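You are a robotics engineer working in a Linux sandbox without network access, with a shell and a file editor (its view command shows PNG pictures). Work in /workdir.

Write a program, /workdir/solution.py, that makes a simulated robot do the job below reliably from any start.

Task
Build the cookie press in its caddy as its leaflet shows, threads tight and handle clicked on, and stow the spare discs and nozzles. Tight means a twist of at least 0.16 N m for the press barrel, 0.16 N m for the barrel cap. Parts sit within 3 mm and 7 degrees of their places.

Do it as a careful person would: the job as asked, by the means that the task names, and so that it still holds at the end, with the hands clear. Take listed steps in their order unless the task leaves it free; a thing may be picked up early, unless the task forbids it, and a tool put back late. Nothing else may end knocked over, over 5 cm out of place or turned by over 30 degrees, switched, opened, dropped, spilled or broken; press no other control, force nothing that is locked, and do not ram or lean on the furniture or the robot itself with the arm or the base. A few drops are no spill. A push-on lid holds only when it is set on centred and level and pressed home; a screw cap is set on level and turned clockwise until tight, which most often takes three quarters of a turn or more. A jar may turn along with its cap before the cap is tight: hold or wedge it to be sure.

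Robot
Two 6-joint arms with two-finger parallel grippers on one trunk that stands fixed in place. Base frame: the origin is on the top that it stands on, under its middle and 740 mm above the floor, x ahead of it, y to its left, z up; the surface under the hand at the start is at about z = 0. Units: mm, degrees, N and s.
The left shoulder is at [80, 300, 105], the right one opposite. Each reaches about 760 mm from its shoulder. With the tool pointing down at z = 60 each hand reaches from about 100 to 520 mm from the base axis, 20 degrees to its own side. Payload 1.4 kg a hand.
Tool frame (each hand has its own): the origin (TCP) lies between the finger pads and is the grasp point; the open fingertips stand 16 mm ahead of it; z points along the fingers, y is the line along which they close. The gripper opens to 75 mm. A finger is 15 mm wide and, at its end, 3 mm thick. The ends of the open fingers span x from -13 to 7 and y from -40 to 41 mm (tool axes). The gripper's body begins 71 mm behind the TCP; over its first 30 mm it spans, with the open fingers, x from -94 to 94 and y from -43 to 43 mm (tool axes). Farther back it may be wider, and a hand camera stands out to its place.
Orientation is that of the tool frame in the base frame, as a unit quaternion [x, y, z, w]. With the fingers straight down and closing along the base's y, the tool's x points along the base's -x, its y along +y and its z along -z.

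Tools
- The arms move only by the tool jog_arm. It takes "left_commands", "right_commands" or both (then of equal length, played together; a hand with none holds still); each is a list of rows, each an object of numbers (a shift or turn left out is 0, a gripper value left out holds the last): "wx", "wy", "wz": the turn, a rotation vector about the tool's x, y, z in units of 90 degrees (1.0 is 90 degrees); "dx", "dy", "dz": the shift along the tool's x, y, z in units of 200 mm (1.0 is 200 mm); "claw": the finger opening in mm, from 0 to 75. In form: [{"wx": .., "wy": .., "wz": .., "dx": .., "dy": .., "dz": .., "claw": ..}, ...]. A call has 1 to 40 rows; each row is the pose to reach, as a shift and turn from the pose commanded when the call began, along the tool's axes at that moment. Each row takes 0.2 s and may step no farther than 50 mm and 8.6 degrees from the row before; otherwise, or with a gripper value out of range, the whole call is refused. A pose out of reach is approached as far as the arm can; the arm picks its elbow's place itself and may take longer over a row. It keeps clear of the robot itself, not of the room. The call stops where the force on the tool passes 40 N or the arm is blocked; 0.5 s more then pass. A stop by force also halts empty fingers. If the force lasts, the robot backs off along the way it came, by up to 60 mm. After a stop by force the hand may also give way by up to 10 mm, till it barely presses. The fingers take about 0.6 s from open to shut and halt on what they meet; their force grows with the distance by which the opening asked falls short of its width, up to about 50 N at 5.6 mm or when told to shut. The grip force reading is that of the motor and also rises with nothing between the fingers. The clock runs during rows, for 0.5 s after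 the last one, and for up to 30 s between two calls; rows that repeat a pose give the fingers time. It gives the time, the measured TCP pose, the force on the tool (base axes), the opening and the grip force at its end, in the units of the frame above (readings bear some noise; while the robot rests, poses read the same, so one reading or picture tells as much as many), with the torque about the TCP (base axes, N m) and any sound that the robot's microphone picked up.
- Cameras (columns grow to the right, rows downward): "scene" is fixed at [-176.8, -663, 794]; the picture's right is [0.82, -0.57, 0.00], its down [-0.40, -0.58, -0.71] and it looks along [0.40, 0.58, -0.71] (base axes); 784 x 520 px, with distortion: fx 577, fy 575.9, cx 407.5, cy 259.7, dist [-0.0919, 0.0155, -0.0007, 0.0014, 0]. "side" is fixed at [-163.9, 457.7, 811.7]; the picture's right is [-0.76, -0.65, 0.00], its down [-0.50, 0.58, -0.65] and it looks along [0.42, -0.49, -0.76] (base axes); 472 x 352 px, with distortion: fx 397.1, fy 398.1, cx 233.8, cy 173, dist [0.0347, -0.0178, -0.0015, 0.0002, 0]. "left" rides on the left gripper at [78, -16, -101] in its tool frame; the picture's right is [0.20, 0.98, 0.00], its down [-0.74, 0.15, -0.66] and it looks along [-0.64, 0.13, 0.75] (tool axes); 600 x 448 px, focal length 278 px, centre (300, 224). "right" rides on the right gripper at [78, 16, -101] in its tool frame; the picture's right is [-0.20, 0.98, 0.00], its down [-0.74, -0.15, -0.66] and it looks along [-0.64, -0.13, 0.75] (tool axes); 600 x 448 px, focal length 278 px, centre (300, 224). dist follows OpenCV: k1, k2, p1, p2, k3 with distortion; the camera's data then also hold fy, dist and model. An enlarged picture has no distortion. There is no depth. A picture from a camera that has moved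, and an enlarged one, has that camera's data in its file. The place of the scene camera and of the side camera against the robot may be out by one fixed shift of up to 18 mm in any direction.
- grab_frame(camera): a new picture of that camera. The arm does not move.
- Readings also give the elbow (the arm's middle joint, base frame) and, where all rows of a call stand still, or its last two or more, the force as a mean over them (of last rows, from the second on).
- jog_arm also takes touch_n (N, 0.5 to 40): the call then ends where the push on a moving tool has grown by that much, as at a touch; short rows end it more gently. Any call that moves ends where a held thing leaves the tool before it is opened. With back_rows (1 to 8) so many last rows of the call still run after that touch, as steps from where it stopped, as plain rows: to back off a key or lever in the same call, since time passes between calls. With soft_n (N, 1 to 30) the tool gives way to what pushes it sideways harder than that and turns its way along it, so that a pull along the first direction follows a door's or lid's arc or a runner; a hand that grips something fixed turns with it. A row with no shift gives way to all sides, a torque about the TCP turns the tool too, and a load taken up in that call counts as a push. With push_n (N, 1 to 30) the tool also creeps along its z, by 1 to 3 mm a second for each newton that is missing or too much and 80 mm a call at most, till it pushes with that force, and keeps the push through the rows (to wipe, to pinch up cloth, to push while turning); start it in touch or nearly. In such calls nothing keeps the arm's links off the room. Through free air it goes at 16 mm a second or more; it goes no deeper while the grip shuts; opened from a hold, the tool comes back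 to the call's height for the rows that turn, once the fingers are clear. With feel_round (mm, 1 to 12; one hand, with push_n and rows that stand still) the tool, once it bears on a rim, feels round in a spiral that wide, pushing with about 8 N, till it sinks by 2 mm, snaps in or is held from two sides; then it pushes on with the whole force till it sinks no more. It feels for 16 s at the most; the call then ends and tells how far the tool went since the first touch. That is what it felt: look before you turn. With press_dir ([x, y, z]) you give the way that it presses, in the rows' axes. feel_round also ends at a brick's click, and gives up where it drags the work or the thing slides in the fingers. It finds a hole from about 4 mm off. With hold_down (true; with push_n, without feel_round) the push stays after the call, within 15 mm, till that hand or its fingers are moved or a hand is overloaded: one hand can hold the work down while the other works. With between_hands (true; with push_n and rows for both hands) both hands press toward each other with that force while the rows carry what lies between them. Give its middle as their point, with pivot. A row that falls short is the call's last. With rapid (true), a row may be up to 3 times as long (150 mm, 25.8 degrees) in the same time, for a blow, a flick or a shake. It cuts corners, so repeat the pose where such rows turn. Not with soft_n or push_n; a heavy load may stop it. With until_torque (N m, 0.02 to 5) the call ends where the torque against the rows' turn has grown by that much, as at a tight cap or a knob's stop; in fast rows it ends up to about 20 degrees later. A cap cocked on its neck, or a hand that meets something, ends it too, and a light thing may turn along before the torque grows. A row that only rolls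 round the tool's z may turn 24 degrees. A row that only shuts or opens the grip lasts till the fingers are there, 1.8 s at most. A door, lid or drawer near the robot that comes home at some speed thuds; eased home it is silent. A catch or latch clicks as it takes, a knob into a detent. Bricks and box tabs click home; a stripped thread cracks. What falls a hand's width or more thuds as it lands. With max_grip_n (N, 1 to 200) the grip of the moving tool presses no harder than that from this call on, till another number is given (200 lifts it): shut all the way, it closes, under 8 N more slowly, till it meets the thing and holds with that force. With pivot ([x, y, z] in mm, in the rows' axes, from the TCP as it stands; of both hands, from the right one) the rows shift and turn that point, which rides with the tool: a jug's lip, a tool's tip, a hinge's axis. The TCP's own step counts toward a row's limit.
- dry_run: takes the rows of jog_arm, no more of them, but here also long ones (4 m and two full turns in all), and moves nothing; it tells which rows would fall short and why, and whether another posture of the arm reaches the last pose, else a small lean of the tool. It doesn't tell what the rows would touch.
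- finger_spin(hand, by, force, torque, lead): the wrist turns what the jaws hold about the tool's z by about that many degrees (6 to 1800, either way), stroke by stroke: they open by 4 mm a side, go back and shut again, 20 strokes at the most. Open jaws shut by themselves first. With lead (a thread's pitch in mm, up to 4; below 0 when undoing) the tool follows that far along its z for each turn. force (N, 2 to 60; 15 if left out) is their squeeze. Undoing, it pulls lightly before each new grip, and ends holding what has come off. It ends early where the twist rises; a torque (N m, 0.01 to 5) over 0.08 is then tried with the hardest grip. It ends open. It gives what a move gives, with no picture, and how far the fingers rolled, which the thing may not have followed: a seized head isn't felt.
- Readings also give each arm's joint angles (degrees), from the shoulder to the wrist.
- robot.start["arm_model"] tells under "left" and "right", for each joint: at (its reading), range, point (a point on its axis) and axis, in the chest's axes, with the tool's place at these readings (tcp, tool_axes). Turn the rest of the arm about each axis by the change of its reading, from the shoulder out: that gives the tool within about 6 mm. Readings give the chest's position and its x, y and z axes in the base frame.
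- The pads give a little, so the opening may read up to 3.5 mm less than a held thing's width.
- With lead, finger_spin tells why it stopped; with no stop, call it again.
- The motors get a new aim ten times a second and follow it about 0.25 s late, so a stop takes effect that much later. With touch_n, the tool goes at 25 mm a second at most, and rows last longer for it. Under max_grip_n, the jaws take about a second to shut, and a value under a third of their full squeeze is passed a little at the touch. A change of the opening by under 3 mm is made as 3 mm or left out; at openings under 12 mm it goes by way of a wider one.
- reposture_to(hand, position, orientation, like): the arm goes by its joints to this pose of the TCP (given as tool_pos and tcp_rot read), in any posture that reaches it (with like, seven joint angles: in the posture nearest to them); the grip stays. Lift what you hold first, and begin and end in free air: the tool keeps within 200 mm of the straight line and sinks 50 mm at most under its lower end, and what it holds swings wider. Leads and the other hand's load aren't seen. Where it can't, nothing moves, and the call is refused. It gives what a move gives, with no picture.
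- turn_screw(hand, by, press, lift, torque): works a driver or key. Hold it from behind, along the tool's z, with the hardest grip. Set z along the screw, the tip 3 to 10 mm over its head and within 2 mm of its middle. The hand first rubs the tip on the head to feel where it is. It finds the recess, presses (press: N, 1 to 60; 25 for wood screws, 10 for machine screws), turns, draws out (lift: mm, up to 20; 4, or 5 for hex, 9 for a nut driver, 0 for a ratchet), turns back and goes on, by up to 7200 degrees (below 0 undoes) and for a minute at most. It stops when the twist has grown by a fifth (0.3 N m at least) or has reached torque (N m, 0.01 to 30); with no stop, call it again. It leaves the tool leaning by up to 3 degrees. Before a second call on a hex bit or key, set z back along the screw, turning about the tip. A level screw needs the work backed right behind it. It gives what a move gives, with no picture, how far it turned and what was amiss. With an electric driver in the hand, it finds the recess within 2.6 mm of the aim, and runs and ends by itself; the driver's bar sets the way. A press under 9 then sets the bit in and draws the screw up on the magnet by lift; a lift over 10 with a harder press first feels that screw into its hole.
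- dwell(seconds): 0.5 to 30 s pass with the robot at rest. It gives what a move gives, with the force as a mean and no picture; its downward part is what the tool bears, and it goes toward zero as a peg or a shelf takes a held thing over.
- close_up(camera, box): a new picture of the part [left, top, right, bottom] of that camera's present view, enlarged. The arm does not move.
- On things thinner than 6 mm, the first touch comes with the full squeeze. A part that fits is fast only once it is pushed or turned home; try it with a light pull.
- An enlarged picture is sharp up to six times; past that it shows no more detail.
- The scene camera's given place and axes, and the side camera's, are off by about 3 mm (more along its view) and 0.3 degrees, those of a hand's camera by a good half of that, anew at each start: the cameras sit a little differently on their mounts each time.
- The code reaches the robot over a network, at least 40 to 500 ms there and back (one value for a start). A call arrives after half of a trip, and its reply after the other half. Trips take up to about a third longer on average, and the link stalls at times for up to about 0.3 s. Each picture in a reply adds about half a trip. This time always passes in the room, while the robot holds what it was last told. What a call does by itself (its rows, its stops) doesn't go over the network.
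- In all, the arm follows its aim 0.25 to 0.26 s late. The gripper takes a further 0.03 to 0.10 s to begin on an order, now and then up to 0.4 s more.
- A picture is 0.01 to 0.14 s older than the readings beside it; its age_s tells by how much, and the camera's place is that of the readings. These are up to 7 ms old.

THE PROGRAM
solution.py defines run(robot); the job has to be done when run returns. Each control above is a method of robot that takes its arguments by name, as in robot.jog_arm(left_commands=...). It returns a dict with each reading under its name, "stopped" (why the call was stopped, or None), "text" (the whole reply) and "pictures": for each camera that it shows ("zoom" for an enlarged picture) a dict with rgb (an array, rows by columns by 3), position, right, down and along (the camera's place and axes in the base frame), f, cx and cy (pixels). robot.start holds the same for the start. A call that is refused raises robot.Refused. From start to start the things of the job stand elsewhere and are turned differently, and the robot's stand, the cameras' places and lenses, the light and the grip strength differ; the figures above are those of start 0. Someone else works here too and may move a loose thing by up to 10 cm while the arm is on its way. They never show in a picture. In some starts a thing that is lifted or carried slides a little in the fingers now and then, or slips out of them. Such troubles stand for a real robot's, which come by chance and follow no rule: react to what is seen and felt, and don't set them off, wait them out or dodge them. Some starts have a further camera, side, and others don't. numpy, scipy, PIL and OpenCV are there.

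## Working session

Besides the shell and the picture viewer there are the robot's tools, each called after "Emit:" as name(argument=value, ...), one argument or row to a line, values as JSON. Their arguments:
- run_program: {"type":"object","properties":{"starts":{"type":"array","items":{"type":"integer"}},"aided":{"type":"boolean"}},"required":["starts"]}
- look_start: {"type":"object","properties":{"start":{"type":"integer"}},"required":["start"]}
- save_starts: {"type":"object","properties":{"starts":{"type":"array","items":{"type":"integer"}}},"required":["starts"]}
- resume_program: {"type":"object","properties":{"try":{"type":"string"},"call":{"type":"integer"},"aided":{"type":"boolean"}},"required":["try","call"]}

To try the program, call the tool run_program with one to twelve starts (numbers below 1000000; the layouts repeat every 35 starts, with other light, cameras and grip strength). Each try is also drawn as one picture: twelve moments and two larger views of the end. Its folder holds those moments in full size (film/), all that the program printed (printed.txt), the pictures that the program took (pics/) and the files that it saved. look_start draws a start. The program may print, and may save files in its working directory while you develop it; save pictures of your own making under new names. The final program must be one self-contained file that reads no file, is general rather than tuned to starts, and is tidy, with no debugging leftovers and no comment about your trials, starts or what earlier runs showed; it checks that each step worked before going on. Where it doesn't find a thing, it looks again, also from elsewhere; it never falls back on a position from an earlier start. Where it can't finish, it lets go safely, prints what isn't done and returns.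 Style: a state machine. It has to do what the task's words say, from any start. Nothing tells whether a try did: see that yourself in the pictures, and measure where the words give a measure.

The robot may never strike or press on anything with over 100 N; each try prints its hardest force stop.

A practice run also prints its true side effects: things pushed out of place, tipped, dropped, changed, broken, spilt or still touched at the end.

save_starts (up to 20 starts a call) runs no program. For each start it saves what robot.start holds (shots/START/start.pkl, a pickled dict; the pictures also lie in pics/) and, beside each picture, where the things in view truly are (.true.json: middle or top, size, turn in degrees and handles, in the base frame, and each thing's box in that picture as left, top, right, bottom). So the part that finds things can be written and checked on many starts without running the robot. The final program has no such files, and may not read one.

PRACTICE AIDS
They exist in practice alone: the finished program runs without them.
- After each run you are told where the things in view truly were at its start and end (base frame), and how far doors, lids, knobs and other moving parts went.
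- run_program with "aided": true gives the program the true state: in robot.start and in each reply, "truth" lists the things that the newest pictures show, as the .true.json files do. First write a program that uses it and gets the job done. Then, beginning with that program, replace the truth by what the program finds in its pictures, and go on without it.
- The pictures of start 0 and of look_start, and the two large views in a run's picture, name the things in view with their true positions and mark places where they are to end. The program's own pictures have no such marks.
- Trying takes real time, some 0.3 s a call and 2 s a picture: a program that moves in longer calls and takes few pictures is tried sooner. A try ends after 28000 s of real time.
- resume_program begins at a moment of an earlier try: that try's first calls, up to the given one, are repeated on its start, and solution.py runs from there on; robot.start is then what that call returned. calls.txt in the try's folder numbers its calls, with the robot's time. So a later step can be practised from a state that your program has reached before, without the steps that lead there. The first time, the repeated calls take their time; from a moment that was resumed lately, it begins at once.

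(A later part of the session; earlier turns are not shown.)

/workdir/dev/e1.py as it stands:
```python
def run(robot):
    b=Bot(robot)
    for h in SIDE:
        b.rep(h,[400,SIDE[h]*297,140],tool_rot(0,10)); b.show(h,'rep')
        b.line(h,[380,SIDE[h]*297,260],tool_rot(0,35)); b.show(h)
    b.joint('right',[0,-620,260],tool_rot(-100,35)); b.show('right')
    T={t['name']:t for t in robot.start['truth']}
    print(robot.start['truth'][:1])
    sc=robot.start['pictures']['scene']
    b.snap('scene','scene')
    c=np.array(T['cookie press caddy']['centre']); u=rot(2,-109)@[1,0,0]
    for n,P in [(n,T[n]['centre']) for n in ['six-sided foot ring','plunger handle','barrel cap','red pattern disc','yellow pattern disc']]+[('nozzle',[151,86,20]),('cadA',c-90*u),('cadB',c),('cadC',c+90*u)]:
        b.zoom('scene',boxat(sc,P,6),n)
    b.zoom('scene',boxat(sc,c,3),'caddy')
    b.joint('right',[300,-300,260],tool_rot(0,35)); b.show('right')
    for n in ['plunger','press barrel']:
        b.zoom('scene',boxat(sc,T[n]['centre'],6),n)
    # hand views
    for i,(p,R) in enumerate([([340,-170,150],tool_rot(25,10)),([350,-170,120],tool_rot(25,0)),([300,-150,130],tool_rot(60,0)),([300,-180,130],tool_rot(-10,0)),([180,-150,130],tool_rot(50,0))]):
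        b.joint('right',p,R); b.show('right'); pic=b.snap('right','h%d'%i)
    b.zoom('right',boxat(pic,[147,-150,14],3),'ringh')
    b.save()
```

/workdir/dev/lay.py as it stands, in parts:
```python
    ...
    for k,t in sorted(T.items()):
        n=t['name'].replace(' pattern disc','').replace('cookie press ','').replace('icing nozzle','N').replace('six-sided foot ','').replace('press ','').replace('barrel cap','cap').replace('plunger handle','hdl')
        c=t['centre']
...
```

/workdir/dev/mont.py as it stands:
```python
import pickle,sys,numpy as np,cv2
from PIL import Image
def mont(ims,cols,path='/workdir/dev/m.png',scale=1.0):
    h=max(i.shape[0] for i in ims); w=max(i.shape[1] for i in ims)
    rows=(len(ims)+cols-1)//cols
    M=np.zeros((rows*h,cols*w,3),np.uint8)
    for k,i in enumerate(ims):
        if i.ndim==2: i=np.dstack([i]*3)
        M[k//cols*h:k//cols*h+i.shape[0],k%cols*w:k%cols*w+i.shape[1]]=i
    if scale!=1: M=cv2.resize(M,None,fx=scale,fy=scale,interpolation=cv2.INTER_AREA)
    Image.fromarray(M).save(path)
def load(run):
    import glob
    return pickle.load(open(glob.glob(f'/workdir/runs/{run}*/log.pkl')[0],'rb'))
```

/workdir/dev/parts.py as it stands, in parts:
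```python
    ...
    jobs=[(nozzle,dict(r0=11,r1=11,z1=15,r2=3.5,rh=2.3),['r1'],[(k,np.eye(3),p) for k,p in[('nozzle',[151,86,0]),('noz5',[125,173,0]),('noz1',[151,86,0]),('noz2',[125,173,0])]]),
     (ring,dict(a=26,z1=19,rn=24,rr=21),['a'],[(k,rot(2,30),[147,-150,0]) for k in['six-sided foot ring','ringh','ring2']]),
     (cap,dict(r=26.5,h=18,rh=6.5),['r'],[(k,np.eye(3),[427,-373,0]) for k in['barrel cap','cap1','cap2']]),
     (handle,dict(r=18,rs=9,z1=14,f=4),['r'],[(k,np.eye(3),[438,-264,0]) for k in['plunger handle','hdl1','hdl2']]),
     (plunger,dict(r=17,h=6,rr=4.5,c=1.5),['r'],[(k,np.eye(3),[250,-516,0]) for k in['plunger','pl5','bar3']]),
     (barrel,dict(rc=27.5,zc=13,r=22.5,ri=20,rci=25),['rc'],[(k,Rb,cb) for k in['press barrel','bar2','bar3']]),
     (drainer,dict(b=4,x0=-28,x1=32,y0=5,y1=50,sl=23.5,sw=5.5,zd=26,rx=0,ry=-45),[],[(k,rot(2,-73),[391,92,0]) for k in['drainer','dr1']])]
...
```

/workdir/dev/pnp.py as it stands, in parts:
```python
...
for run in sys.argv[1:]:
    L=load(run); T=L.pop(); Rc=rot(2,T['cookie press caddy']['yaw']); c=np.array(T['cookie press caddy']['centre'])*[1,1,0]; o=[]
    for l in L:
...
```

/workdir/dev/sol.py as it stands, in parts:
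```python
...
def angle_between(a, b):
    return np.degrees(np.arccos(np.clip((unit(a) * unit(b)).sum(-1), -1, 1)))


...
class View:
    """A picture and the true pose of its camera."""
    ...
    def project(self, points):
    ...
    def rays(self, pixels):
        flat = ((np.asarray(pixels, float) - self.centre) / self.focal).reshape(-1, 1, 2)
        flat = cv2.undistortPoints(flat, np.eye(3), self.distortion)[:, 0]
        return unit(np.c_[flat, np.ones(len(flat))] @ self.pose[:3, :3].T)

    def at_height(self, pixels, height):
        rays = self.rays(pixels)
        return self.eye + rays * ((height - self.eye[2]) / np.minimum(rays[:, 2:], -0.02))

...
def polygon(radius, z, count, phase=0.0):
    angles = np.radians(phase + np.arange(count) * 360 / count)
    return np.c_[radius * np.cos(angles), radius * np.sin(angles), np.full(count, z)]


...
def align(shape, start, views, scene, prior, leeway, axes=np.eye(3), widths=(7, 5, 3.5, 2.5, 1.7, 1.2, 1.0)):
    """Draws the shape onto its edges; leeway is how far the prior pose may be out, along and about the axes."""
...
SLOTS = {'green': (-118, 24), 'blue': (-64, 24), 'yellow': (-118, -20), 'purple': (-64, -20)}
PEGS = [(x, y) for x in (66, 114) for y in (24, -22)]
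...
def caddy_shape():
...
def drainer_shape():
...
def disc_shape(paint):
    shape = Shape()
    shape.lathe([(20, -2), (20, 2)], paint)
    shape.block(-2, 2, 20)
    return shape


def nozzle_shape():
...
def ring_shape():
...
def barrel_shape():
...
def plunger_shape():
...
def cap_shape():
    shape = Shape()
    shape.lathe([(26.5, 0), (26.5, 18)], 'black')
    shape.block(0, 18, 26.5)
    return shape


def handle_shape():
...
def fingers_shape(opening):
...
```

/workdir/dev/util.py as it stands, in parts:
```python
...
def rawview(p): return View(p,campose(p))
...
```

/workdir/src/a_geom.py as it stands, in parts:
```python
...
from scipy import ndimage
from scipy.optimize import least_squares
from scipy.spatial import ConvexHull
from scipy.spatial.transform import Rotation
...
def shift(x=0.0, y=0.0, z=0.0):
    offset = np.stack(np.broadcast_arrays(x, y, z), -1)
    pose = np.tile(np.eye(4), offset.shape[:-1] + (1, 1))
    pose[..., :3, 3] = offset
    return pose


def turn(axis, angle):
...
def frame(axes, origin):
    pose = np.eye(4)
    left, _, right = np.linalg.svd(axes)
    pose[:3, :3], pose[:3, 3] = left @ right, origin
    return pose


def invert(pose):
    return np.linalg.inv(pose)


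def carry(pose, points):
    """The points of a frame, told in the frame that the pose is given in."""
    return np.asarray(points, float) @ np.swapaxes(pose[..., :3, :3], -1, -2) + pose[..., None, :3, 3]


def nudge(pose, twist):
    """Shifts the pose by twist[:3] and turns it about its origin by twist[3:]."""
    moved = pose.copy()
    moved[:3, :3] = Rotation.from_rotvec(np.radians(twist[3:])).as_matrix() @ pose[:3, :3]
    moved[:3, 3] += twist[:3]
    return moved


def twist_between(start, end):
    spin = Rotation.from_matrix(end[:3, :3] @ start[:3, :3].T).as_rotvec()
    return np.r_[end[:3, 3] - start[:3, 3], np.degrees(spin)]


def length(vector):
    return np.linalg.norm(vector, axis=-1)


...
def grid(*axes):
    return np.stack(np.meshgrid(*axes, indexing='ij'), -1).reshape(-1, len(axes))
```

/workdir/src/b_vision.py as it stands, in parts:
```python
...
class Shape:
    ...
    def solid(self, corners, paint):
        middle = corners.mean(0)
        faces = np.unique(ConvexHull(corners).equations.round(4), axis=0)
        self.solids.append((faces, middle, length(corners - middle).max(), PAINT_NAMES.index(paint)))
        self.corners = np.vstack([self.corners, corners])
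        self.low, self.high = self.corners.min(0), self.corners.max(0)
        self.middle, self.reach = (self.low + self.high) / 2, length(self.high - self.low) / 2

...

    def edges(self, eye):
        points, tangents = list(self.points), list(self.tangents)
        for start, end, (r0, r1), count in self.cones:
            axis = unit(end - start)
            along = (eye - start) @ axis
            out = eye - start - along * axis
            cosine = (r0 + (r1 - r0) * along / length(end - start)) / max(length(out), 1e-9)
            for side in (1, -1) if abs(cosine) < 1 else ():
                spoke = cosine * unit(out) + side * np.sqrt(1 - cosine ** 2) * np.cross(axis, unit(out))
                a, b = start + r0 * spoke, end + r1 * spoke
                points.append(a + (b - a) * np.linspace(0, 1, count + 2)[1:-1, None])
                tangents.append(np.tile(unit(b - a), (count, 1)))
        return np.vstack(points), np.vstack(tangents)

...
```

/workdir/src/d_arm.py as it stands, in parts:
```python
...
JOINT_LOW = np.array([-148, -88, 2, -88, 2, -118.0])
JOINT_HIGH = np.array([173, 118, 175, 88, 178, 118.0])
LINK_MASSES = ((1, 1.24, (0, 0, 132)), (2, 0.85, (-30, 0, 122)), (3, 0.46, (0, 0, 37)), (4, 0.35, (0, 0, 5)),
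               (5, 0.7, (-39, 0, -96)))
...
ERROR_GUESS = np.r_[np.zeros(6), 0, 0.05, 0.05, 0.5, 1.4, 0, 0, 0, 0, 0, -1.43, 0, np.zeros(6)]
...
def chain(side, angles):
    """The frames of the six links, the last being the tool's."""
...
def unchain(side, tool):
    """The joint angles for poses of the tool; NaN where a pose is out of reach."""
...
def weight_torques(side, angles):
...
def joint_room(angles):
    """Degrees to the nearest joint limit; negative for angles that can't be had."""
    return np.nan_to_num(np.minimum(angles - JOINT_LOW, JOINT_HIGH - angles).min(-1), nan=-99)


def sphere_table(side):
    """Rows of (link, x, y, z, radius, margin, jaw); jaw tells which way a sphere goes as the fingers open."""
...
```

View /workdir/dev/m.png

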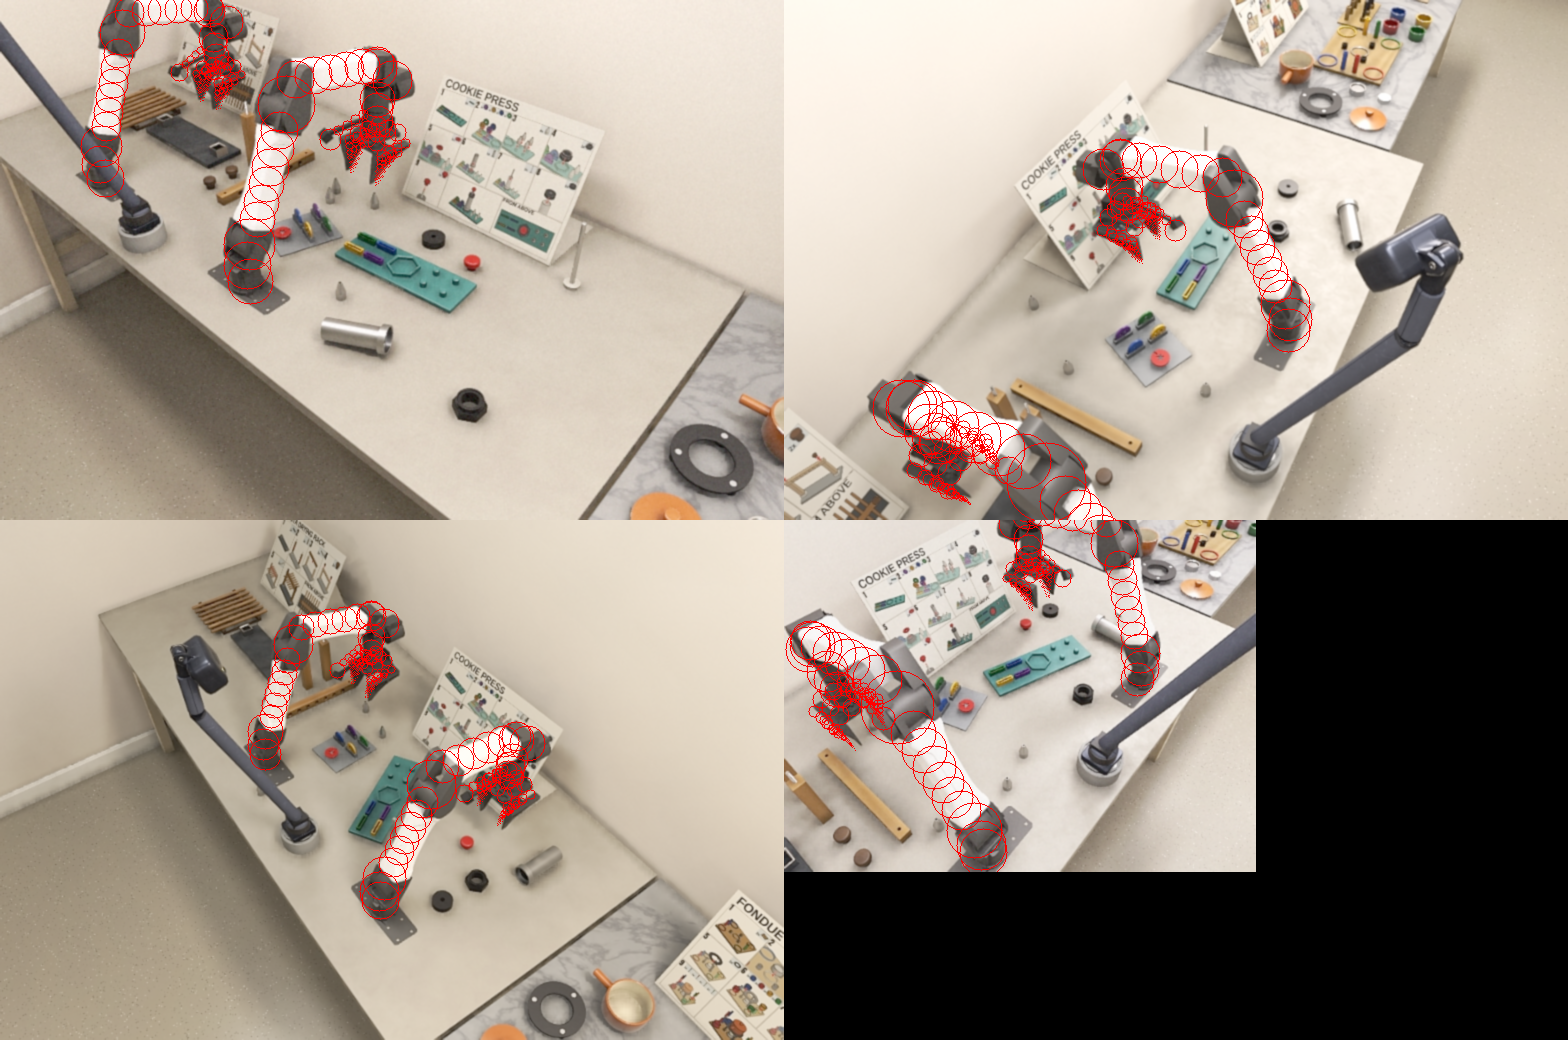

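```bash
cd /workdir/dev; python - <<'EOF'
from util import *
for s,px in((24,[(470,452),(485,425),(621,335),(655,255)]),(7,[(300,315),(290,300),(200,192),(182,130)])):
    r=pickle.load(open(f'../shots/{s}/start.pkl','rb')); v=rawview(r['pictures']['scene'])
    for p in px: d=v.rays([p])[0]; print(s,p,v.eye+d*(-v.eye[1]/d[1]))
v=rawview(pickle.load(open(f'../shots/27/start.pkl','rb'))['pictures']['scene']); print(v.at_height([(208,272),(222,262),(290,300),(268,314)],3))
for q in([0,-30,85,80,90,0],[0,-25,90,80,90,0]): print(chain(1,q)[:,:3,3])
EOF
cd /workdir/src
cat >> d_arm.py <<'EOF'
class Setback(Exception):
    """A step did not work out; the job thinks again."""


def read_pose(reading, name):
    return frame(Rotation.from_quat(reading[name + '_tcp_rot']).as_matrix(), reading[name + '_tool_pos'])


def camera_pose(picture):
    return frame(np.array([picture['right'], picture['down'], picture['along']]).T, picture['position'])


def zoom_box(view, points, most=5.0):
    """The part of a view, as close_up takes it, that holds these points."""
    pixels = np.clip(view.project(points), 0, view.size)
    low, high = pixels.min(0), pixels.max(0)
    half = view.size / 2 * np.clip(((high - low) / view.size).max(), 1 / most, 1)
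    middle = np.clip((low + high) / 2, half, view.size - half)
    return np.r_[middle - half, middle + half].tolist()


class Arm:
    """One arm. Joint angles are those that it reads; poses are where the tool truly is."""

    def __init__(self, robot, name, side):
        self.robot, self.name, self.side = robot, name, side
        self.errors = ERROR_GUESS.copy()
        self.spheres = sphere_table(side)
        self.load, self.in_step = None, False
        self.take(robot.start)
        self.goal = self.aim = self.angles
        self.picture = robot.start['pictures'][name]
        self.mount = invert(read_pose(robot.start, name)) @ camera_pose(self.picture)
        fingers = align(fingers_shape(self.opening), np.eye(4), [View(self.picture, self.mount)], [], np.eye(4),
                        (2, 2, 2, 0.15, 0.15, 0.15), widths=(6, 4, 2.5, 1.5, 1))
        self.lens = invert(fingers.pose) @ self.mount if fingers.match > 0.5 else self.mount

    def take(self, reading):
        self.angles = unchain(self.side, read_pose(reading, self.name))
        self.opening = reading[self.name + '_opening']
        self.force = np.array(reading.get(self.name + '_mean force', reading[self.name + '_ft_force']))
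        self.torque = np.array(reading[self.name + '_torque'])
        self.reading = reading

    def slack(self, angles, errors):
        return errors[:6] + errors[6:12] * weight_torques(self.side, angles)

    def ends(self, errors):
        foot = shift(60, self.side * 300)
        return nudge(foot, errors[12:18]) @ invert(foot), nudge(np.eye(4), errors[18:])

    def links(self, angles, errors=None):
        errors = self.errors if errors is None else errors
        foot, tip = self.ends(errors)
        links = foot @ chain(self.side, angles + self.slack(angles, errors))
        links[..., 5, :, :] = links[..., 5, :, :] @ tip
        return links

    def tool(self, angles=None, errors=None):
        return self.links(self.angles if angles is None else angles, errors)[..., 5, :, :]

    def solve(self, tool):
        foot, tip = self.ends(self.errors)
        true = unchain(self.side, invert(foot) @ tool @ invert(tip))
        return true - self.slack(true - self.slack(true, self.errors), self.errors)

    def body(self, links, opening):
        """The middles of the spheres that make up the arm."""
        local = self.spheres[:, 1:4] + self.spheres[:, 6:] * [0, opening / 2, 0]
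        return np.concatenate([carry(links[..., i, :, :], local[self.spheres[:, 0] == i]) for i in range(6)], -2)

    def look(self, points=None, most=5.0):
        """A new view of the hand's camera, enlarged on the points if there are any."""
        if points is None:
            picture = self.robot.grab_frame(camera=self.name)['pictures'][self.name]
        else:
            box = zoom_box(View(self.picture, self.tool() @ self.lens), points, most)
            picture = self.robot.close_up(camera=self.name, box=box)['pictures']['zoom']
        self.angles = unchain(self.side, camera_pose(picture) @ invert(self.mount))
        return View(picture, self.tool() @ self.lens)

    def fingers(self):
        return fingers_shape(self.opening), self.tool()

    def get_in_step(self):
        """Makes the commanded pose known again, as a stopped call leaves it open."""
        pose = chain(self.side, self.angles)[5]
        try:
            self.take(self.robot.reposture_to(hand=self.name, position=pose[:3, 3].tolist(),
                                              orientation=Rotation.from_matrix(pose[:3, :3]).as_quat().tolist()))
        except self.robot.Refused:
            return
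        self.goal = self.aim = unchain(self.side, pose)
        self.in_step = True

    def send(self, path, claw=None, **options):
        """Commands the joint angles row by row; tells whether they all ran."""
        for first in range(0, len(path), 40):
            part = path[first:first + 40]
            steps = invert(chain(self.side, self.aim)[5]) @ chain(self.side, part)[:, 5]
            rows = [dict(zip(('dx', 'dy', 'dz', 'wx', 'wy', 'wz'),
                             (twist_between(np.eye(4), step) / np.repeat([200, 90], 3)).tolist())) for step in steps]
            if claw is not None:
                rows = [dict(row, claw=float(claw)) for row in rows]
            self.take(self.robot.jog_arm(**{self.name + '_commands': rows}, **options))
            self.aim = part[-1]
            if self.reading['stopped'] or any('out of reach' in key for key in self.reading):
                self.goal = self.aim = self.angles
                self.in_step = False
                return False
        return True

    def paced(self, corners, pace):
        """Rows along straight joint moves through the corners, easing in and out of each."""
        rows = []
        for start, end in zip(corners, corners[1:]):
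            tools = chain(self.side, np.linspace(start, end, 13))[:, 5]
            steps = np.abs([twist_between(a, b) for a, b in zip(tools, tools[1:])])
            count = int(np.ceil(12 * 1.3 * max(length(steps[:, :3]).max() / pace, length(steps[:, 3:]).max() / 8)))
            share = np.linspace(0, 1, max(count, 1) + 1)[1:]
            rows += list(start + (end - start) * (share - 0.04 * np.sin(2 * np.pi * share))[:, None])
        return rows

    def follow(self, corners, claw=None):
        pace = 30 if self.load else 45
        if not self.send(self.paced([self.aim] + list(corners), pace) + [corners[-1]], claw):
            raise Setback(f'the {self.name} arm was stopped on its way')
        self.goal = self.aim

    def glide(self, tool, pace=12.0, claw=None):
        """Moves the tool straight to a pose, keeping the lead that the command has over the goal."""
        start = self.tool(self.goal)
        twist = twist_between(start, tool)
        count = int(np.ceil(max(length(twist[:3]) / pace, length(twist[3:]) / 5, 1)))
        path = self.solve(np.array([nudge(start, twist * k / count) for k in (*range(1, count + 1), count)]))
        if joint_room(path).min() < 0:
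            raise Setback(f'the {self.name} arm cannot reach there')
        if not self.send(self.within_limits(path + self.aim - self.goal), claw):
            raise Setback(f'the {self.name} arm was stopped')
        self.goal = path[-1]

    def within_limits(self, angles):
        return np.clip(angles, JOINT_LOW + 0.1, JOINT_HIGH - 0.1)

    def settle(self, tool, pace=12.0, weights=(1, 1, 0.5, 1.5, 1.5, 1.5), within=0.7):
        """Glides to a pose in free air, then leads the command until the readings agree with it."""
        self.glide(tool, pace)
        for _ in range(3):
            here = self.tool()
            miss = twist_between(here, tool)
            if length(miss * weights) < within:
                break
            lead = self.solve(nudge(here, 0.9 * miss * np.sign(weights))) - self.angles
            aim = self.goal + np.clip(self.aim + lead - self.goal, -1.5, 1.5)
            if not self.send(self.within_limits([aim, aim])):
                raise Setback(f'the {self.name} arm was stopped')

    def set_jaws(self, opening, rows=4, **options):
        if not self.send([self.aim] * rows, opening, **options):
            raise Setback(f'the {self.name} hand met something as its fingers moved')


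EOF
cat > e_world.py <<'EOF'
# ---------------------------------------------------------------- things, grips and room to move

Kind = namedtuple('Kind', 'shape skin grips spins rests')
Grip = namedtuple('Grip', 'pose width lean cost')

PAD = 10.0
FLIP = turn(X, 180)
ANY_SPIN = np.arange(0, 360, 15.0)
LEANS = (0, 10, 20, 30, 40, 50, 60, 70, -15, -30, -45, -60)


def side_grips(width, floors, cost=0.0, leans=LEANS):
    """Grips across a thing's axis, leaning off it, whose fingertips stay above one of the floors."""
    grips = []
    for rank, floor in enumerate(floors):
        for lean in leans:
            height = floor + (16 - PAD) * np.cos(np.radians(lean)) + 7 * abs(np.sin(np.radians(lean)))
            grips.append(Grip(shift(z=height) @ turn(Y, 180 - lean) @ shift(z=-PAD), width, lean,
                              cost + 6 * rank + 0.25 * abs(lean) + 0.5 * max(-lean, lean - 40, 0)))
    return grips


def make_kind(shape, grips=(), spins=ANY_SPIN, rests=(np.eye(4),)):
    skin = [polygon(radius, z, 10) for _, _, middle, _, _, half, radius in shape.blocks
            for z in np.linspace(middle - half, middle + half, 2 + int(half / 8))]
    return Kind(shape, np.vstack(skin), list(grips), spins, rests)


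def disc_kind(paint):
    by_faces = Grip(turn(X, 90) @ shift(z=-18), 4.0, 90, 0.0)
    return make_kind(disc_shape(paint), [by_faces] + side_grips(40, [-0.4], 30), np.arange(0, 360, 10.0),
                     [shift(z=2)])


KINDS = {
    'caddy': make_kind(caddy_shape()),
    'drainer': make_kind(drainer_shape()),
    'nozzle': make_kind(nozzle_shape(), side_grips(22, [3.5])),
    'ring': make_kind(ring_shape(), [grip._replace(pose=turn(Z, 30) @ grip.pose) for grip in side_grips(52, [11.5])],
                      np.arange(0, 360, 60.0)),
    'barrel': make_kind(barrel_shape(), side_grips(43, [65, 85, 45]), rests=[np.eye(4), shift(z=27.5) @ turn(Y, 93)]),
    'plunger': make_kind(plunger_shape(), side_grips(10, [132])),
    'cap': make_kind(cap_shape(), side_grips(53, [4])),
    'handle': make_kind(handle_shape(), side_grips(36, [13])),
    **{paint: disc_kind(paint) for paint in ('red', *SLOTS)},
}


class Thing:
    """A part of the job. It stands on the table, rides on another thing, is in a hand or is not known."""

    def __init__(self, kind):
        self.name, self.kind, self.shape = kind, KINDS[kind], KINDS[kind].shape
        self.base = self.local = self.seat = None

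    @property
    def pose(self):
        if isinstance(self.base, Arm):
            return self.base.tool() @ self.local
        return self.local if self.base is None else self.base.pose @ self.local

    @property
    def middle(self):
        return carry(self.pose, [self.shape.middle])[0]

    @property
    def standing(self):
        return self.local is not None and not isinstance(self.base, Arm)

    def put(self, local, base=None):
        self.base, self.local = base, local


def box_corners(shape, pose, margin=0.0):
    return carry(pose, grid(*zip(shape.low - margin, shape.high + margin)))


class Furniture:
    """Whatever stands about besides the job's things, as distances in a grid of cells."""

    CELL = 10.0
    CORNER = np.array([-400.0, -1100.0, 0.0])
    CELLS = (125, 220, 70)

    def __init__(self):
        self.places = self.CORNER + self.CELL * np.moveaxis(np.indices(self.CELLS), 0, -1)
        x, y, z = np.moveaxis(self.places, -1, 0)
        self.fixed = (np.hypot(x + 20 + 0.27 * np.maximum(z - 60, 0), y) < np.where(z < 90, 50, 32)) | (x > 690)
        self.fixed |= (z < 5) & (np.abs(x - 60) < 35) & (np.abs(np.abs(y) - 300) < 100)
        self.fill((z < 195) | (x > 560))

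    def fill(self, taken):
        self.field = (ndimage.distance_transform_edt(~(taken | self.fixed)) * self.CELL).astype(np.float32)

    def distance(self, points):
        cells = np.moveaxis((points - self.CORNER) / self.CELL, -1, 0)
        return ndimage.map_coordinates(self.field, cells, order=1, mode='nearest')


class World:
    """What is known of the table, and the ways that an arm can take over it."""

    JOINT_LEVERS = np.array([5, 5, 4, 3, 3, 1.5])
    WAY_MARGIN = 14.0

    def __init__(self, arms, things):
        self.arms, self.things = arms, things
        self.furniture = Furniture()
        self.random = np.random.default_rng(0)

    def scene(self, arm=None, without=()):
        """The shapes in the way of a camera."""
        shapes = [(thing.shape, thing.pose) for thing in self.things if thing.local is not None and thing not in without]
        return shapes + [arm.fingers()] if arm else shapes

    def obstacles(self, without=()):
        return [(thing.shape, thing.pose) for thing in self.things if thing.standing and thing not in without]

    def clearance(self, arm, angles, opening, obstacles, load=None):
        """How much room the arm, and the points that it carries, have beyond their margins."""
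        links = arm.links(angles)
        spheres, table = arm.body(links, opening), arm.spheres
        link, radius, margin = table[:, 0], table[:, 4], table[:, 5]
        if load is not None:
            spheres = np.concatenate([spheres, carry(links[:, 5], load)], 1)
            link, radius, margin = (np.r_[column, np.full(len(load), value)]
                                    for column, value in ((link, 6), (radius, 0), (margin, 2)))
        trunk, hand, moving = link <= 1, link >= 4, link >= 2
        gaps = [length(spheres[:, hand, None] - spheres[:, None, trunk]) - radius[hand, None] - radius[trunk] - 14]
        spheres, size = spheres[:, moving], (radius + margin)[moving]
        gaps += [spheres[..., 2] - size, self.furniture.distance(spheres) - size - 8]
        for other in self.arms:
            if other is not arm:
                big = other.spheres[:, 4] > 10
                theirs = other.body(other.links(other.angles), other.opening)[big]
                gaps.append(length(spheres[:, size > 9, None] - theirs) - size[size > 9, None] - other.spheres[big, 4] - 35)
        room = np.min([gap.reshape(len(angles), -1).min(1) for gap in gaps], 0)
        for shape, pose in obstacles:
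            local = carry(invert(pose), spheres)
            rows, columns = np.nonzero(((local > shape.low - size[:, None] - 30)
                                        & (local < shape.high + size[:, None] + 30)).all(-1))
            np.minimum.at(room, rows, shape.distance(local[rows, columns]) - size[columns])
        return np.minimum(room, 30)

    def route(self, arm, goal, opening):
        """Corners of a free way from the arm's angles to the goal, or None."""
        obstacles = self.obstacles()
        load = carry(arm.load.local, arm.load.kind.skin) if arm.load else None
        ends = np.array([arm.angles, goal])
        room_at_ends = self.clearance(arm, ends, opening, obstacles, load)

        def free(angles):
            from_ends = length((angles[:, None] - ends) * self.JOINT_LEVERS)
            need = np.minimum((room_at_ends - 1.5 + 0.15 * from_ends).min(1), self.WAY_MARGIN)
            return (self.clearance(arm, angles, opening, obstacles, load) >= need) & (joint_room(angles) >= 0)

        raised = grid([0], [-6, -14, -25, -40], [0, -10], [0], [0], [0])
        nodes = [*(ends[:, None] + raised).reshape(-1, 6), *(np.r_[end[0], REST[1:]] for end in ends)]
        around = ends[self.random.integers(2, size=160)] + self.random.normal([0, -14, -5, 0, 0, 0], [15, 14, 14, 10, 12, 25], (160, 6))
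        nodes = np.vstack([nodes, around])
        nodes = np.vstack([ends, nodes[free(nodes)]])
        spans = length((nodes[:, None] - nodes) * self.JOINT_LEVERS)
        costs, checked = spans + 40, set()
        for _ in range(250):
            before = dijkstra(costs, indices=1, return_predecessors=True)[1]
            way = [0]
            while way[-1] > 1 or len(way) == 1:
                way.append(before[way[-1]])
            if way[-1] < 0:
                return None
            for a, b in zip(way, way[1:]):
                if (a, b) not in checked and not free(np.linspace(nodes[a], nodes[b], 2 + int(spans[a, b] / 10))).all():
                    costs[a, b] = costs[b, a] = np.inf
                    break
                checked |= {(a, b), (b, a)}
            else:
                return nodes[way[1:]]
        return None

    def travel(self, arm, goal, opening=None):
        if not arm.in_step:
            arm.get_in_step()
        corners = self.route(arm, goal, max(opening or 0, arm.opening))
        if corners is None:
            raise Setback(f'the {arm.name} arm has no free way')
        arm.follow(corners, opening)


EOF
python - <<'EOF'
s=open('a_geom.py').read().replace("from scipy.optimize import least_squares\n","from scipy.sparse.csgraph import dijkstra\n"); open('a_geom.py','w').write(s)
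s=open('d_arm.py').read().replace("LINK_MASSES =","REST = np.array([0, -30, 85, 80, 90, 0.0])\nLINK_MASSES =",1); open('d_arm.py','w').write(s)
EOF
```

```text
24 (470, 452) [ 6.84  0.   47.71]
24 (485, 425) [-10.05  -0.   180.46]
24 (621, 335) [-148.45    0.    560.39]
24 (655, 255) [-146.11    0.    708.78]
7 (300, 315) [ 3.98  0.   -3.47]
7 (290, 300) [-14.29   0.    76.92]
7 (200, 192) [-149.91    0.    534.87]
7 (182, 130) [-147.4     0.    688.87]
[[  28.81 -193.92    3.  ]
 [  68.83 -188.62    3.  ]
 [  87.7  -390.24    3.  ]
 [  32.38 -389.13    3.  ]]
[[ 80.   300.   104.8 ]
 [ 80.   300.   104.8 ]
 [-52.   300.   333.43]
 [114.28 300.   523.1 ]
 [166.61 300.   470.78]
 [252.87 300.   322.29]]
[[ 80.   300.   104.8 ]
 [ 80.   300.   104.8 ]
 [-31.57 300.   344.07]
 [165.12 300.   501.98]
 [207.56 300.   441.37]
 [266.73 300.   280.15]]
```

```bash
cd /workdir/src
python - <<'EOF'
s=open('e_world.py').read().replace("np.hypot(x + 20 + 0.27 * np.maximum(z - 60, 0), y)","np.hypot(x + 0.31 * np.maximum(z - 60, 0), y)"); open('e_world.py','w').write(s)
s=open('b_vision.py').read()
s=s.replace("""        self.corners = np.vstack([self.corners, corners])
        self.low""","""        self.enclose(corners)

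    def enclose(self, corners):
        self.corners = np.vstack([self.corners, corners])
        self.low""")
s=s.replace("""    def edges(self, eye):""","""    def include(self, other, pose):
        self.points += [carry(pose, points) for points in other.points]
        self.tangents += [tangents @ pose[:3, :3].T for tangents in other.tangents]
        self.cones += [(*carry(pose, [start, end]), radii, count) for start, end, radii, count in other.cones]
        self.solids += [(faces @ invert(pose), carry(pose, [middle])[0], radius, paint)
                        for faces, middle, radius, paint in other.solids]
        self.enclose(carry(pose, other.corners))

    def edges(self, eye):""")
open('b_vision.py','w').write(s)
EOF
cat > f_plan.py <<'EOF'
# ---------------------------------------------------------------- planning a transfer

Stance = namedtuple('Stance', 'cost place rise')
Transfer = namedtuple('Transfer', 'cost arm grip source target final')


def wide_opening(grip):
    return min(max(grip.width + 24, 40 if grip.width > 5 else 26), 75)


def loose_opening(grip):
    return grip.width + 11


def raised(pose, rise):
    return shift(z=rise) @ pose


def likenesses(thing, pose):
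    """The poses in which the thing looks and sits the same."""
    poses = pose @ turn(Z, thing.kind.spins)
    return np.concatenate([poses, poses @ FLIP]) if thing.kind.shape.low[Z] < 0 else poses


def stances(world, arm, thing, pose, grips, opening, lift):
    """For each grip the best way to hold the thing at that pose, coming and going straight down and up."""
    places = likenesses(thing, pose)
    obstacles = world.obstacles([thing]) + [(thing.shape, pose)]
    top = carry(pose, thing.kind.skin)[:, Z].max()
    found = {}
    for number in grips:
        grip = thing.kind.grips[number]
        tools = places @ grip.pose
        rises = np.maximum(top + 16 - carry(tools, [[-6.5, 0, 16], [7, 0, 16]])[..., Z].min(1), lift)
        angles = arm.solve(raised(tools[:, None], rises[:, None] * [0, 0.3, 0.65, 1]))
        room = joint_room(angles).min(1)
        slant = angle_between(tools[:, :3, Z], np.array([0, 0, -1]))
        able = np.flatnonzero((room > 2) & (slant < 75) & (np.ptp(angles, axis=1).max(1) < 70))
        if not len(able):
            continue
        gap = world.clearance(arm, angles[able].reshape(-1, 6), opening(grip), obstacles).reshape(-1, 4)
        cost = (4 * np.maximum(7 - room[able], 0) + 3 * np.maximum(3 - gap[:, 0], 0) + 0.5 * np.maximum(12 - gap[:, 3], 0)
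                + 0.15 * slant[able] + np.abs(angles[able, 0] - [0, 10, 0, 0, 90, 0]) @ [0.03, 0.12, 0, 0, 0.1, 0.04])
        cost[gap.min(1) < 0] = np.inf
        if np.isfinite(cost.min()):
            best = able[cost.argmin()]
            found[number] = Stance(cost.min(), places[best], rises[best])
    return found


def cheapest(arm, thing, sources, targets, final):
    return [Transfer(thing.kind.grips[n].cost + sources[n].cost + targets[n].cost, arm, thing.kind.grips[n],
                     sources[n], targets[n], final) for n in sources if n in targets]


def free_spots(world, thing, near):
    """Open places on the table, those on the way between the near points first."""
    others = world.obstacles([thing])
    ys = [pose[Y, 3] for _, pose in world.obstacles()]
    spots = grid(np.arange(130, 480, 35.0), np.arange(min(ys) - 40, max(ys) + 40, 35.0), [8.0])
    gap = np.min([world.furniture.distance(spots + [0, 0, 25]) - 25]
                 + [shape.distance(carry(invert(pose), spots)) for shape, pose in others], 0) - thing.shape.high[X]
    reach = np.min([np.abs(length(spots[:, :2] - [60, arm.side * 300]) - 300) for arm in world.arms], 0)
    cost = sum(length(spots - point) for point in near) + 5 * np.maximum(80 - gap, 0) + reach
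    return spots[np.argsort(np.where(gap > 30, cost, np.inf))[:(gap > 30).sum()]]


def plan_transfer(world, thing, goal, lift, leans, arms):
    """The next move of the thing: to its goal, or to a spot where it can be taken anew."""
    every = range(len(thing.kind.grips))
    fitting = [n for n in every if leans[0] <= thing.kind.grips[n].lean <= leans[1]]
    sources = {arm: stances(world, arm, thing, thing.pose, every, wide_opening, 40) for arm in arms}
    targets = {arm: stances(world, arm, thing, goal, fitting, loose_opening, lift) for arm in arms}
    plans = [plan for arm in arms for plan in cheapest(arm, thing, sources[arm], targets[arm], True)]
    detours = 0
    for spot in free_spots(world, thing, [thing.middle, goal[:3, 3]])[:60]:
        if min([plan.cost for plan in plans], default=np.inf) < 130 or detours == 6:
            break
        stop = shift(*spot[:2]) @ thing.kind.rests[0]
        onward = [plan.cost for arm in arms for plan in cheapest(
            arm, thing, stances(world, arm, thing, stop, targets[arm], wide_opening, 40), targets[arm], True)]
        legs = [plan._replace(cost=plan.cost + min(onward) + 30) for arm in arms if onward for plan in cheapest(
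            arm, thing, sources[arm], stances(world, arm, thing, stop, sources[arm], loose_opening, 30), False)]
        plans += legs
        detours += bool(legs)
    return min(plans, key=lambda plan: plan.cost, default=None)


EOF
cd ../dev; cat > fake.py <<'EOF'
from util import *
import time
NAMES={'cookie press caddy':'caddy','six-sided foot ring':'ring','plunger':'plunger','icing nozzle':'nozzle','press barrel':'barrel','barrel cap':'cap','plunger handle':'handle','disc drainer':'drainer',**{c+' pattern disc':c for c in('red',*SLOTS)}}
def truepose(t):
    k=NAMES[t['name']]; c=np.array(t['centre']); R=turn(Z,t['yaw'])
    if k in SLOTS or k=='red': return shift(*c)@R@turn(X,t['tilt'])
    if k=='drainer': return shift(c[0],c[1],0)@R
    return shift(*c)@R@turn(Y,t['tilt'])@shift(z=-t['size'][2]/2)
def truths(s):
    out=[]
    for f in glob.glob(f'/workdir/shots/{s}/pics/*.true.json'):
        for t in json.load(open(f))['things']:
            if not any(o['name']==t['name'] and o['centre']==t['centre'] for o in out): out.append(t)
    return out
class FakeRobot:
    def __init__(s,n): s.start=pickle.load(open(f'/workdir/shots/{n}/start.pkl','rb'))
def fakeworld(n):
    r=FakeRobot(n); arms=[Arm(r,'left',1),Arm(r,'right',-1)]; things=[]
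    for t in truths(n):
        if t['name'] in NAMES and NAMES[t['name']]!='drainer': th=Thing(NAMES[t['name']]); th.put(truepose(t)); things.append(th)
    red=[t for t in things if t.name=='red'][0]; d=Thing('drainer'); d.put(red.pose@shift(0,45,-18)); things.append(d)
    w=World(arms,things); P=w.furniture.places; cy=[t for t in things if t.name=='caddy'][0].pose[1,3]
    x0=max([480]+[t.middle[0]+50 for t in things if abs(t.middle[1]-cy)<220])
    w.furniture.fill((np.abs(P[...,1]-cy)<200)&(P[...,2]<250)&(P[...,0]>x0+0.58*P[...,2]))
    for a in arms: a.angles=a.goal=a.aim=REST.copy()
    return w
EOF
cat > t_plan.py <<'EOF'
from fake import *
import sys
for n in (map(int,sys.argv[1:]) if sys.argv[1:] else range(35)):
    t0=time.time(); w=fakeworld(n); by=lambda k:[t for t in w.things if t.name==k]; C=by('caddy')[0]; out=[]
    steps=[(by(c)[0],shift(*SLOTS[c],34)@turn(X,90),34,(90,90)) for c in SLOTS]+[(t,shift(*p,14),34,(-30,50)) for t,p in zip(by('nozzle'),PEGS)]
    steps+=[(by('ring')[0],shift(z=14),30,(-30,50)),(by('red')[0],shift(z=42),30,(-30,40)),(by('barrel')[0],shift(z=33),35,(-15,30)),(by('plunger')[0],shift(z=44),128,(0,60)),(by('cap')[0],shift(z=145),72,(0,50)),(by('handle')[0],shift(z=187),32,(0,50))]
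    for th,seat,lift,leans in steps:
        s=th.name[:3]+':'
        for k in range(3):
            p=plan_transfer(w,th,C.pose@seat,lift,leans,w.arms)
            if p is None: s+='NONE'; break
            s+=f'{p.arm.name[0]}{p.grip.lean}/{p.cost:.0f}'+('' if p.final else '>')
            if p.final: break
            th.put(p.target.place)
        th.put(seat,C); out.append(s)
    print(n,f'{time.time()-t0:.0f}s',' '.join(out),flush=True)
EOF
(python t_plan.py $(seq 0 17) > o1.txt &  python t_plan.py $(seq 18 34) > o2.txt; wait; cat o1.txt o2.txt)
```

```text
Traceback (most recent call last):
  File "/workdir/dev/t_plan.py", line 10, in <module>
    p=plan_transfer(w,th,C.pose@seat,lift,leans,w.arms)
  File "/workdir/dev/sol.py", line 1018, in plan_transfer
    sources = {arm: stances(world, arm, thing, thing.pose, every, wide_opening, 40) for arm in arms}
                    ~~~~~~~^^^^^^^^^^^^^^^^^^^^^^^^^^^^^^^^^^^^^^^^^^^^^^^^^^^^^^^^
  File "/workdir/dev/sol.py", line 981, in stances
    angles = arm.solve(raised(tools[:, None], rises[:, None] * [0, 0.3, 0.65, 1]))
  File "/workdir/dev/sol.py", line 661, in solve
    return true - self.slack(true - self.slack(true, self.errors), self.errors)
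                                    ~~~~~~~~~~^^^^^^^^^^^^^^^^^^^
  File "/workdir/dev/sol.py", line 642, in slack
    return errors[:6] + errors[6:12] * weight_torques(self.side, angles)
                                       ~~~~~~~~~~~~~~^^^^^^^^^^^^^^^^^^^
  File "/workdir/dev/sol.py", line 569, in weight_torques
    lever = carry(links[..., link, :, :], [centre]) - points
            ~~~~~~~~~~~~~~~~~~~~~~~~~~~~~~~~~~~~~~~~^~~~~~~~
ValueError: operands could not be broadcast together with shapes (72,4,1,3) (6,72,4,3) 
Traceback (most recent call last):
  File "/workdir/dev/t_plan.py", line 10, in <module>
    p=plan_transfer(w,th,C.pose@seat,lift,leans,w.arms)
  File "/workdir/dev/sol.py", line 1018, in plan_transfer
    sources = {arm: stances(world, arm, thing, thing.pose, every, wide_opening, 40) for arm in arms}
                    ~~~~~~~^^^^^^^^^^^^^^^^^^^^^^^^^^^^^^^^^^^^^^^^^^^^^^^^^^^^^^^^
  File "/workdir/dev/sol.py", line 981, in stances
    angles = arm.solve(raised(tools[:, None], rises[:, None] * [0, 0.3, 0.65, 1]))
  File "/workdir/dev/sol.py", line 661, in solve
    return true - self.slack(true - self.slack(true, self.errors), self.errors)
                                    ~~~~~~~~~~^^^^^^^^^^^^^^^^^^^
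  File "/workdir/dev/sol.py", line 642, in slack
    return errors[:6] + errors[6:12] * weight_torques(self.side, angles)
                                       ~~~~~~~~~~~~~~^^^^^^^^^^^^^^^^^^^
  File "/workdir/dev/sol.py", line 569, in weight_torques
    lever = carry(links[..., link, :, :], [centre]) - points
            ~~~~~~~~~~~~~~~~~~~~~~~~~~~~~~~~~~~~~~~~^~~~~~~~
ValueError: operands could not be broadcast together with shapes (72,4,1,3) (6,72,4,3) 
```

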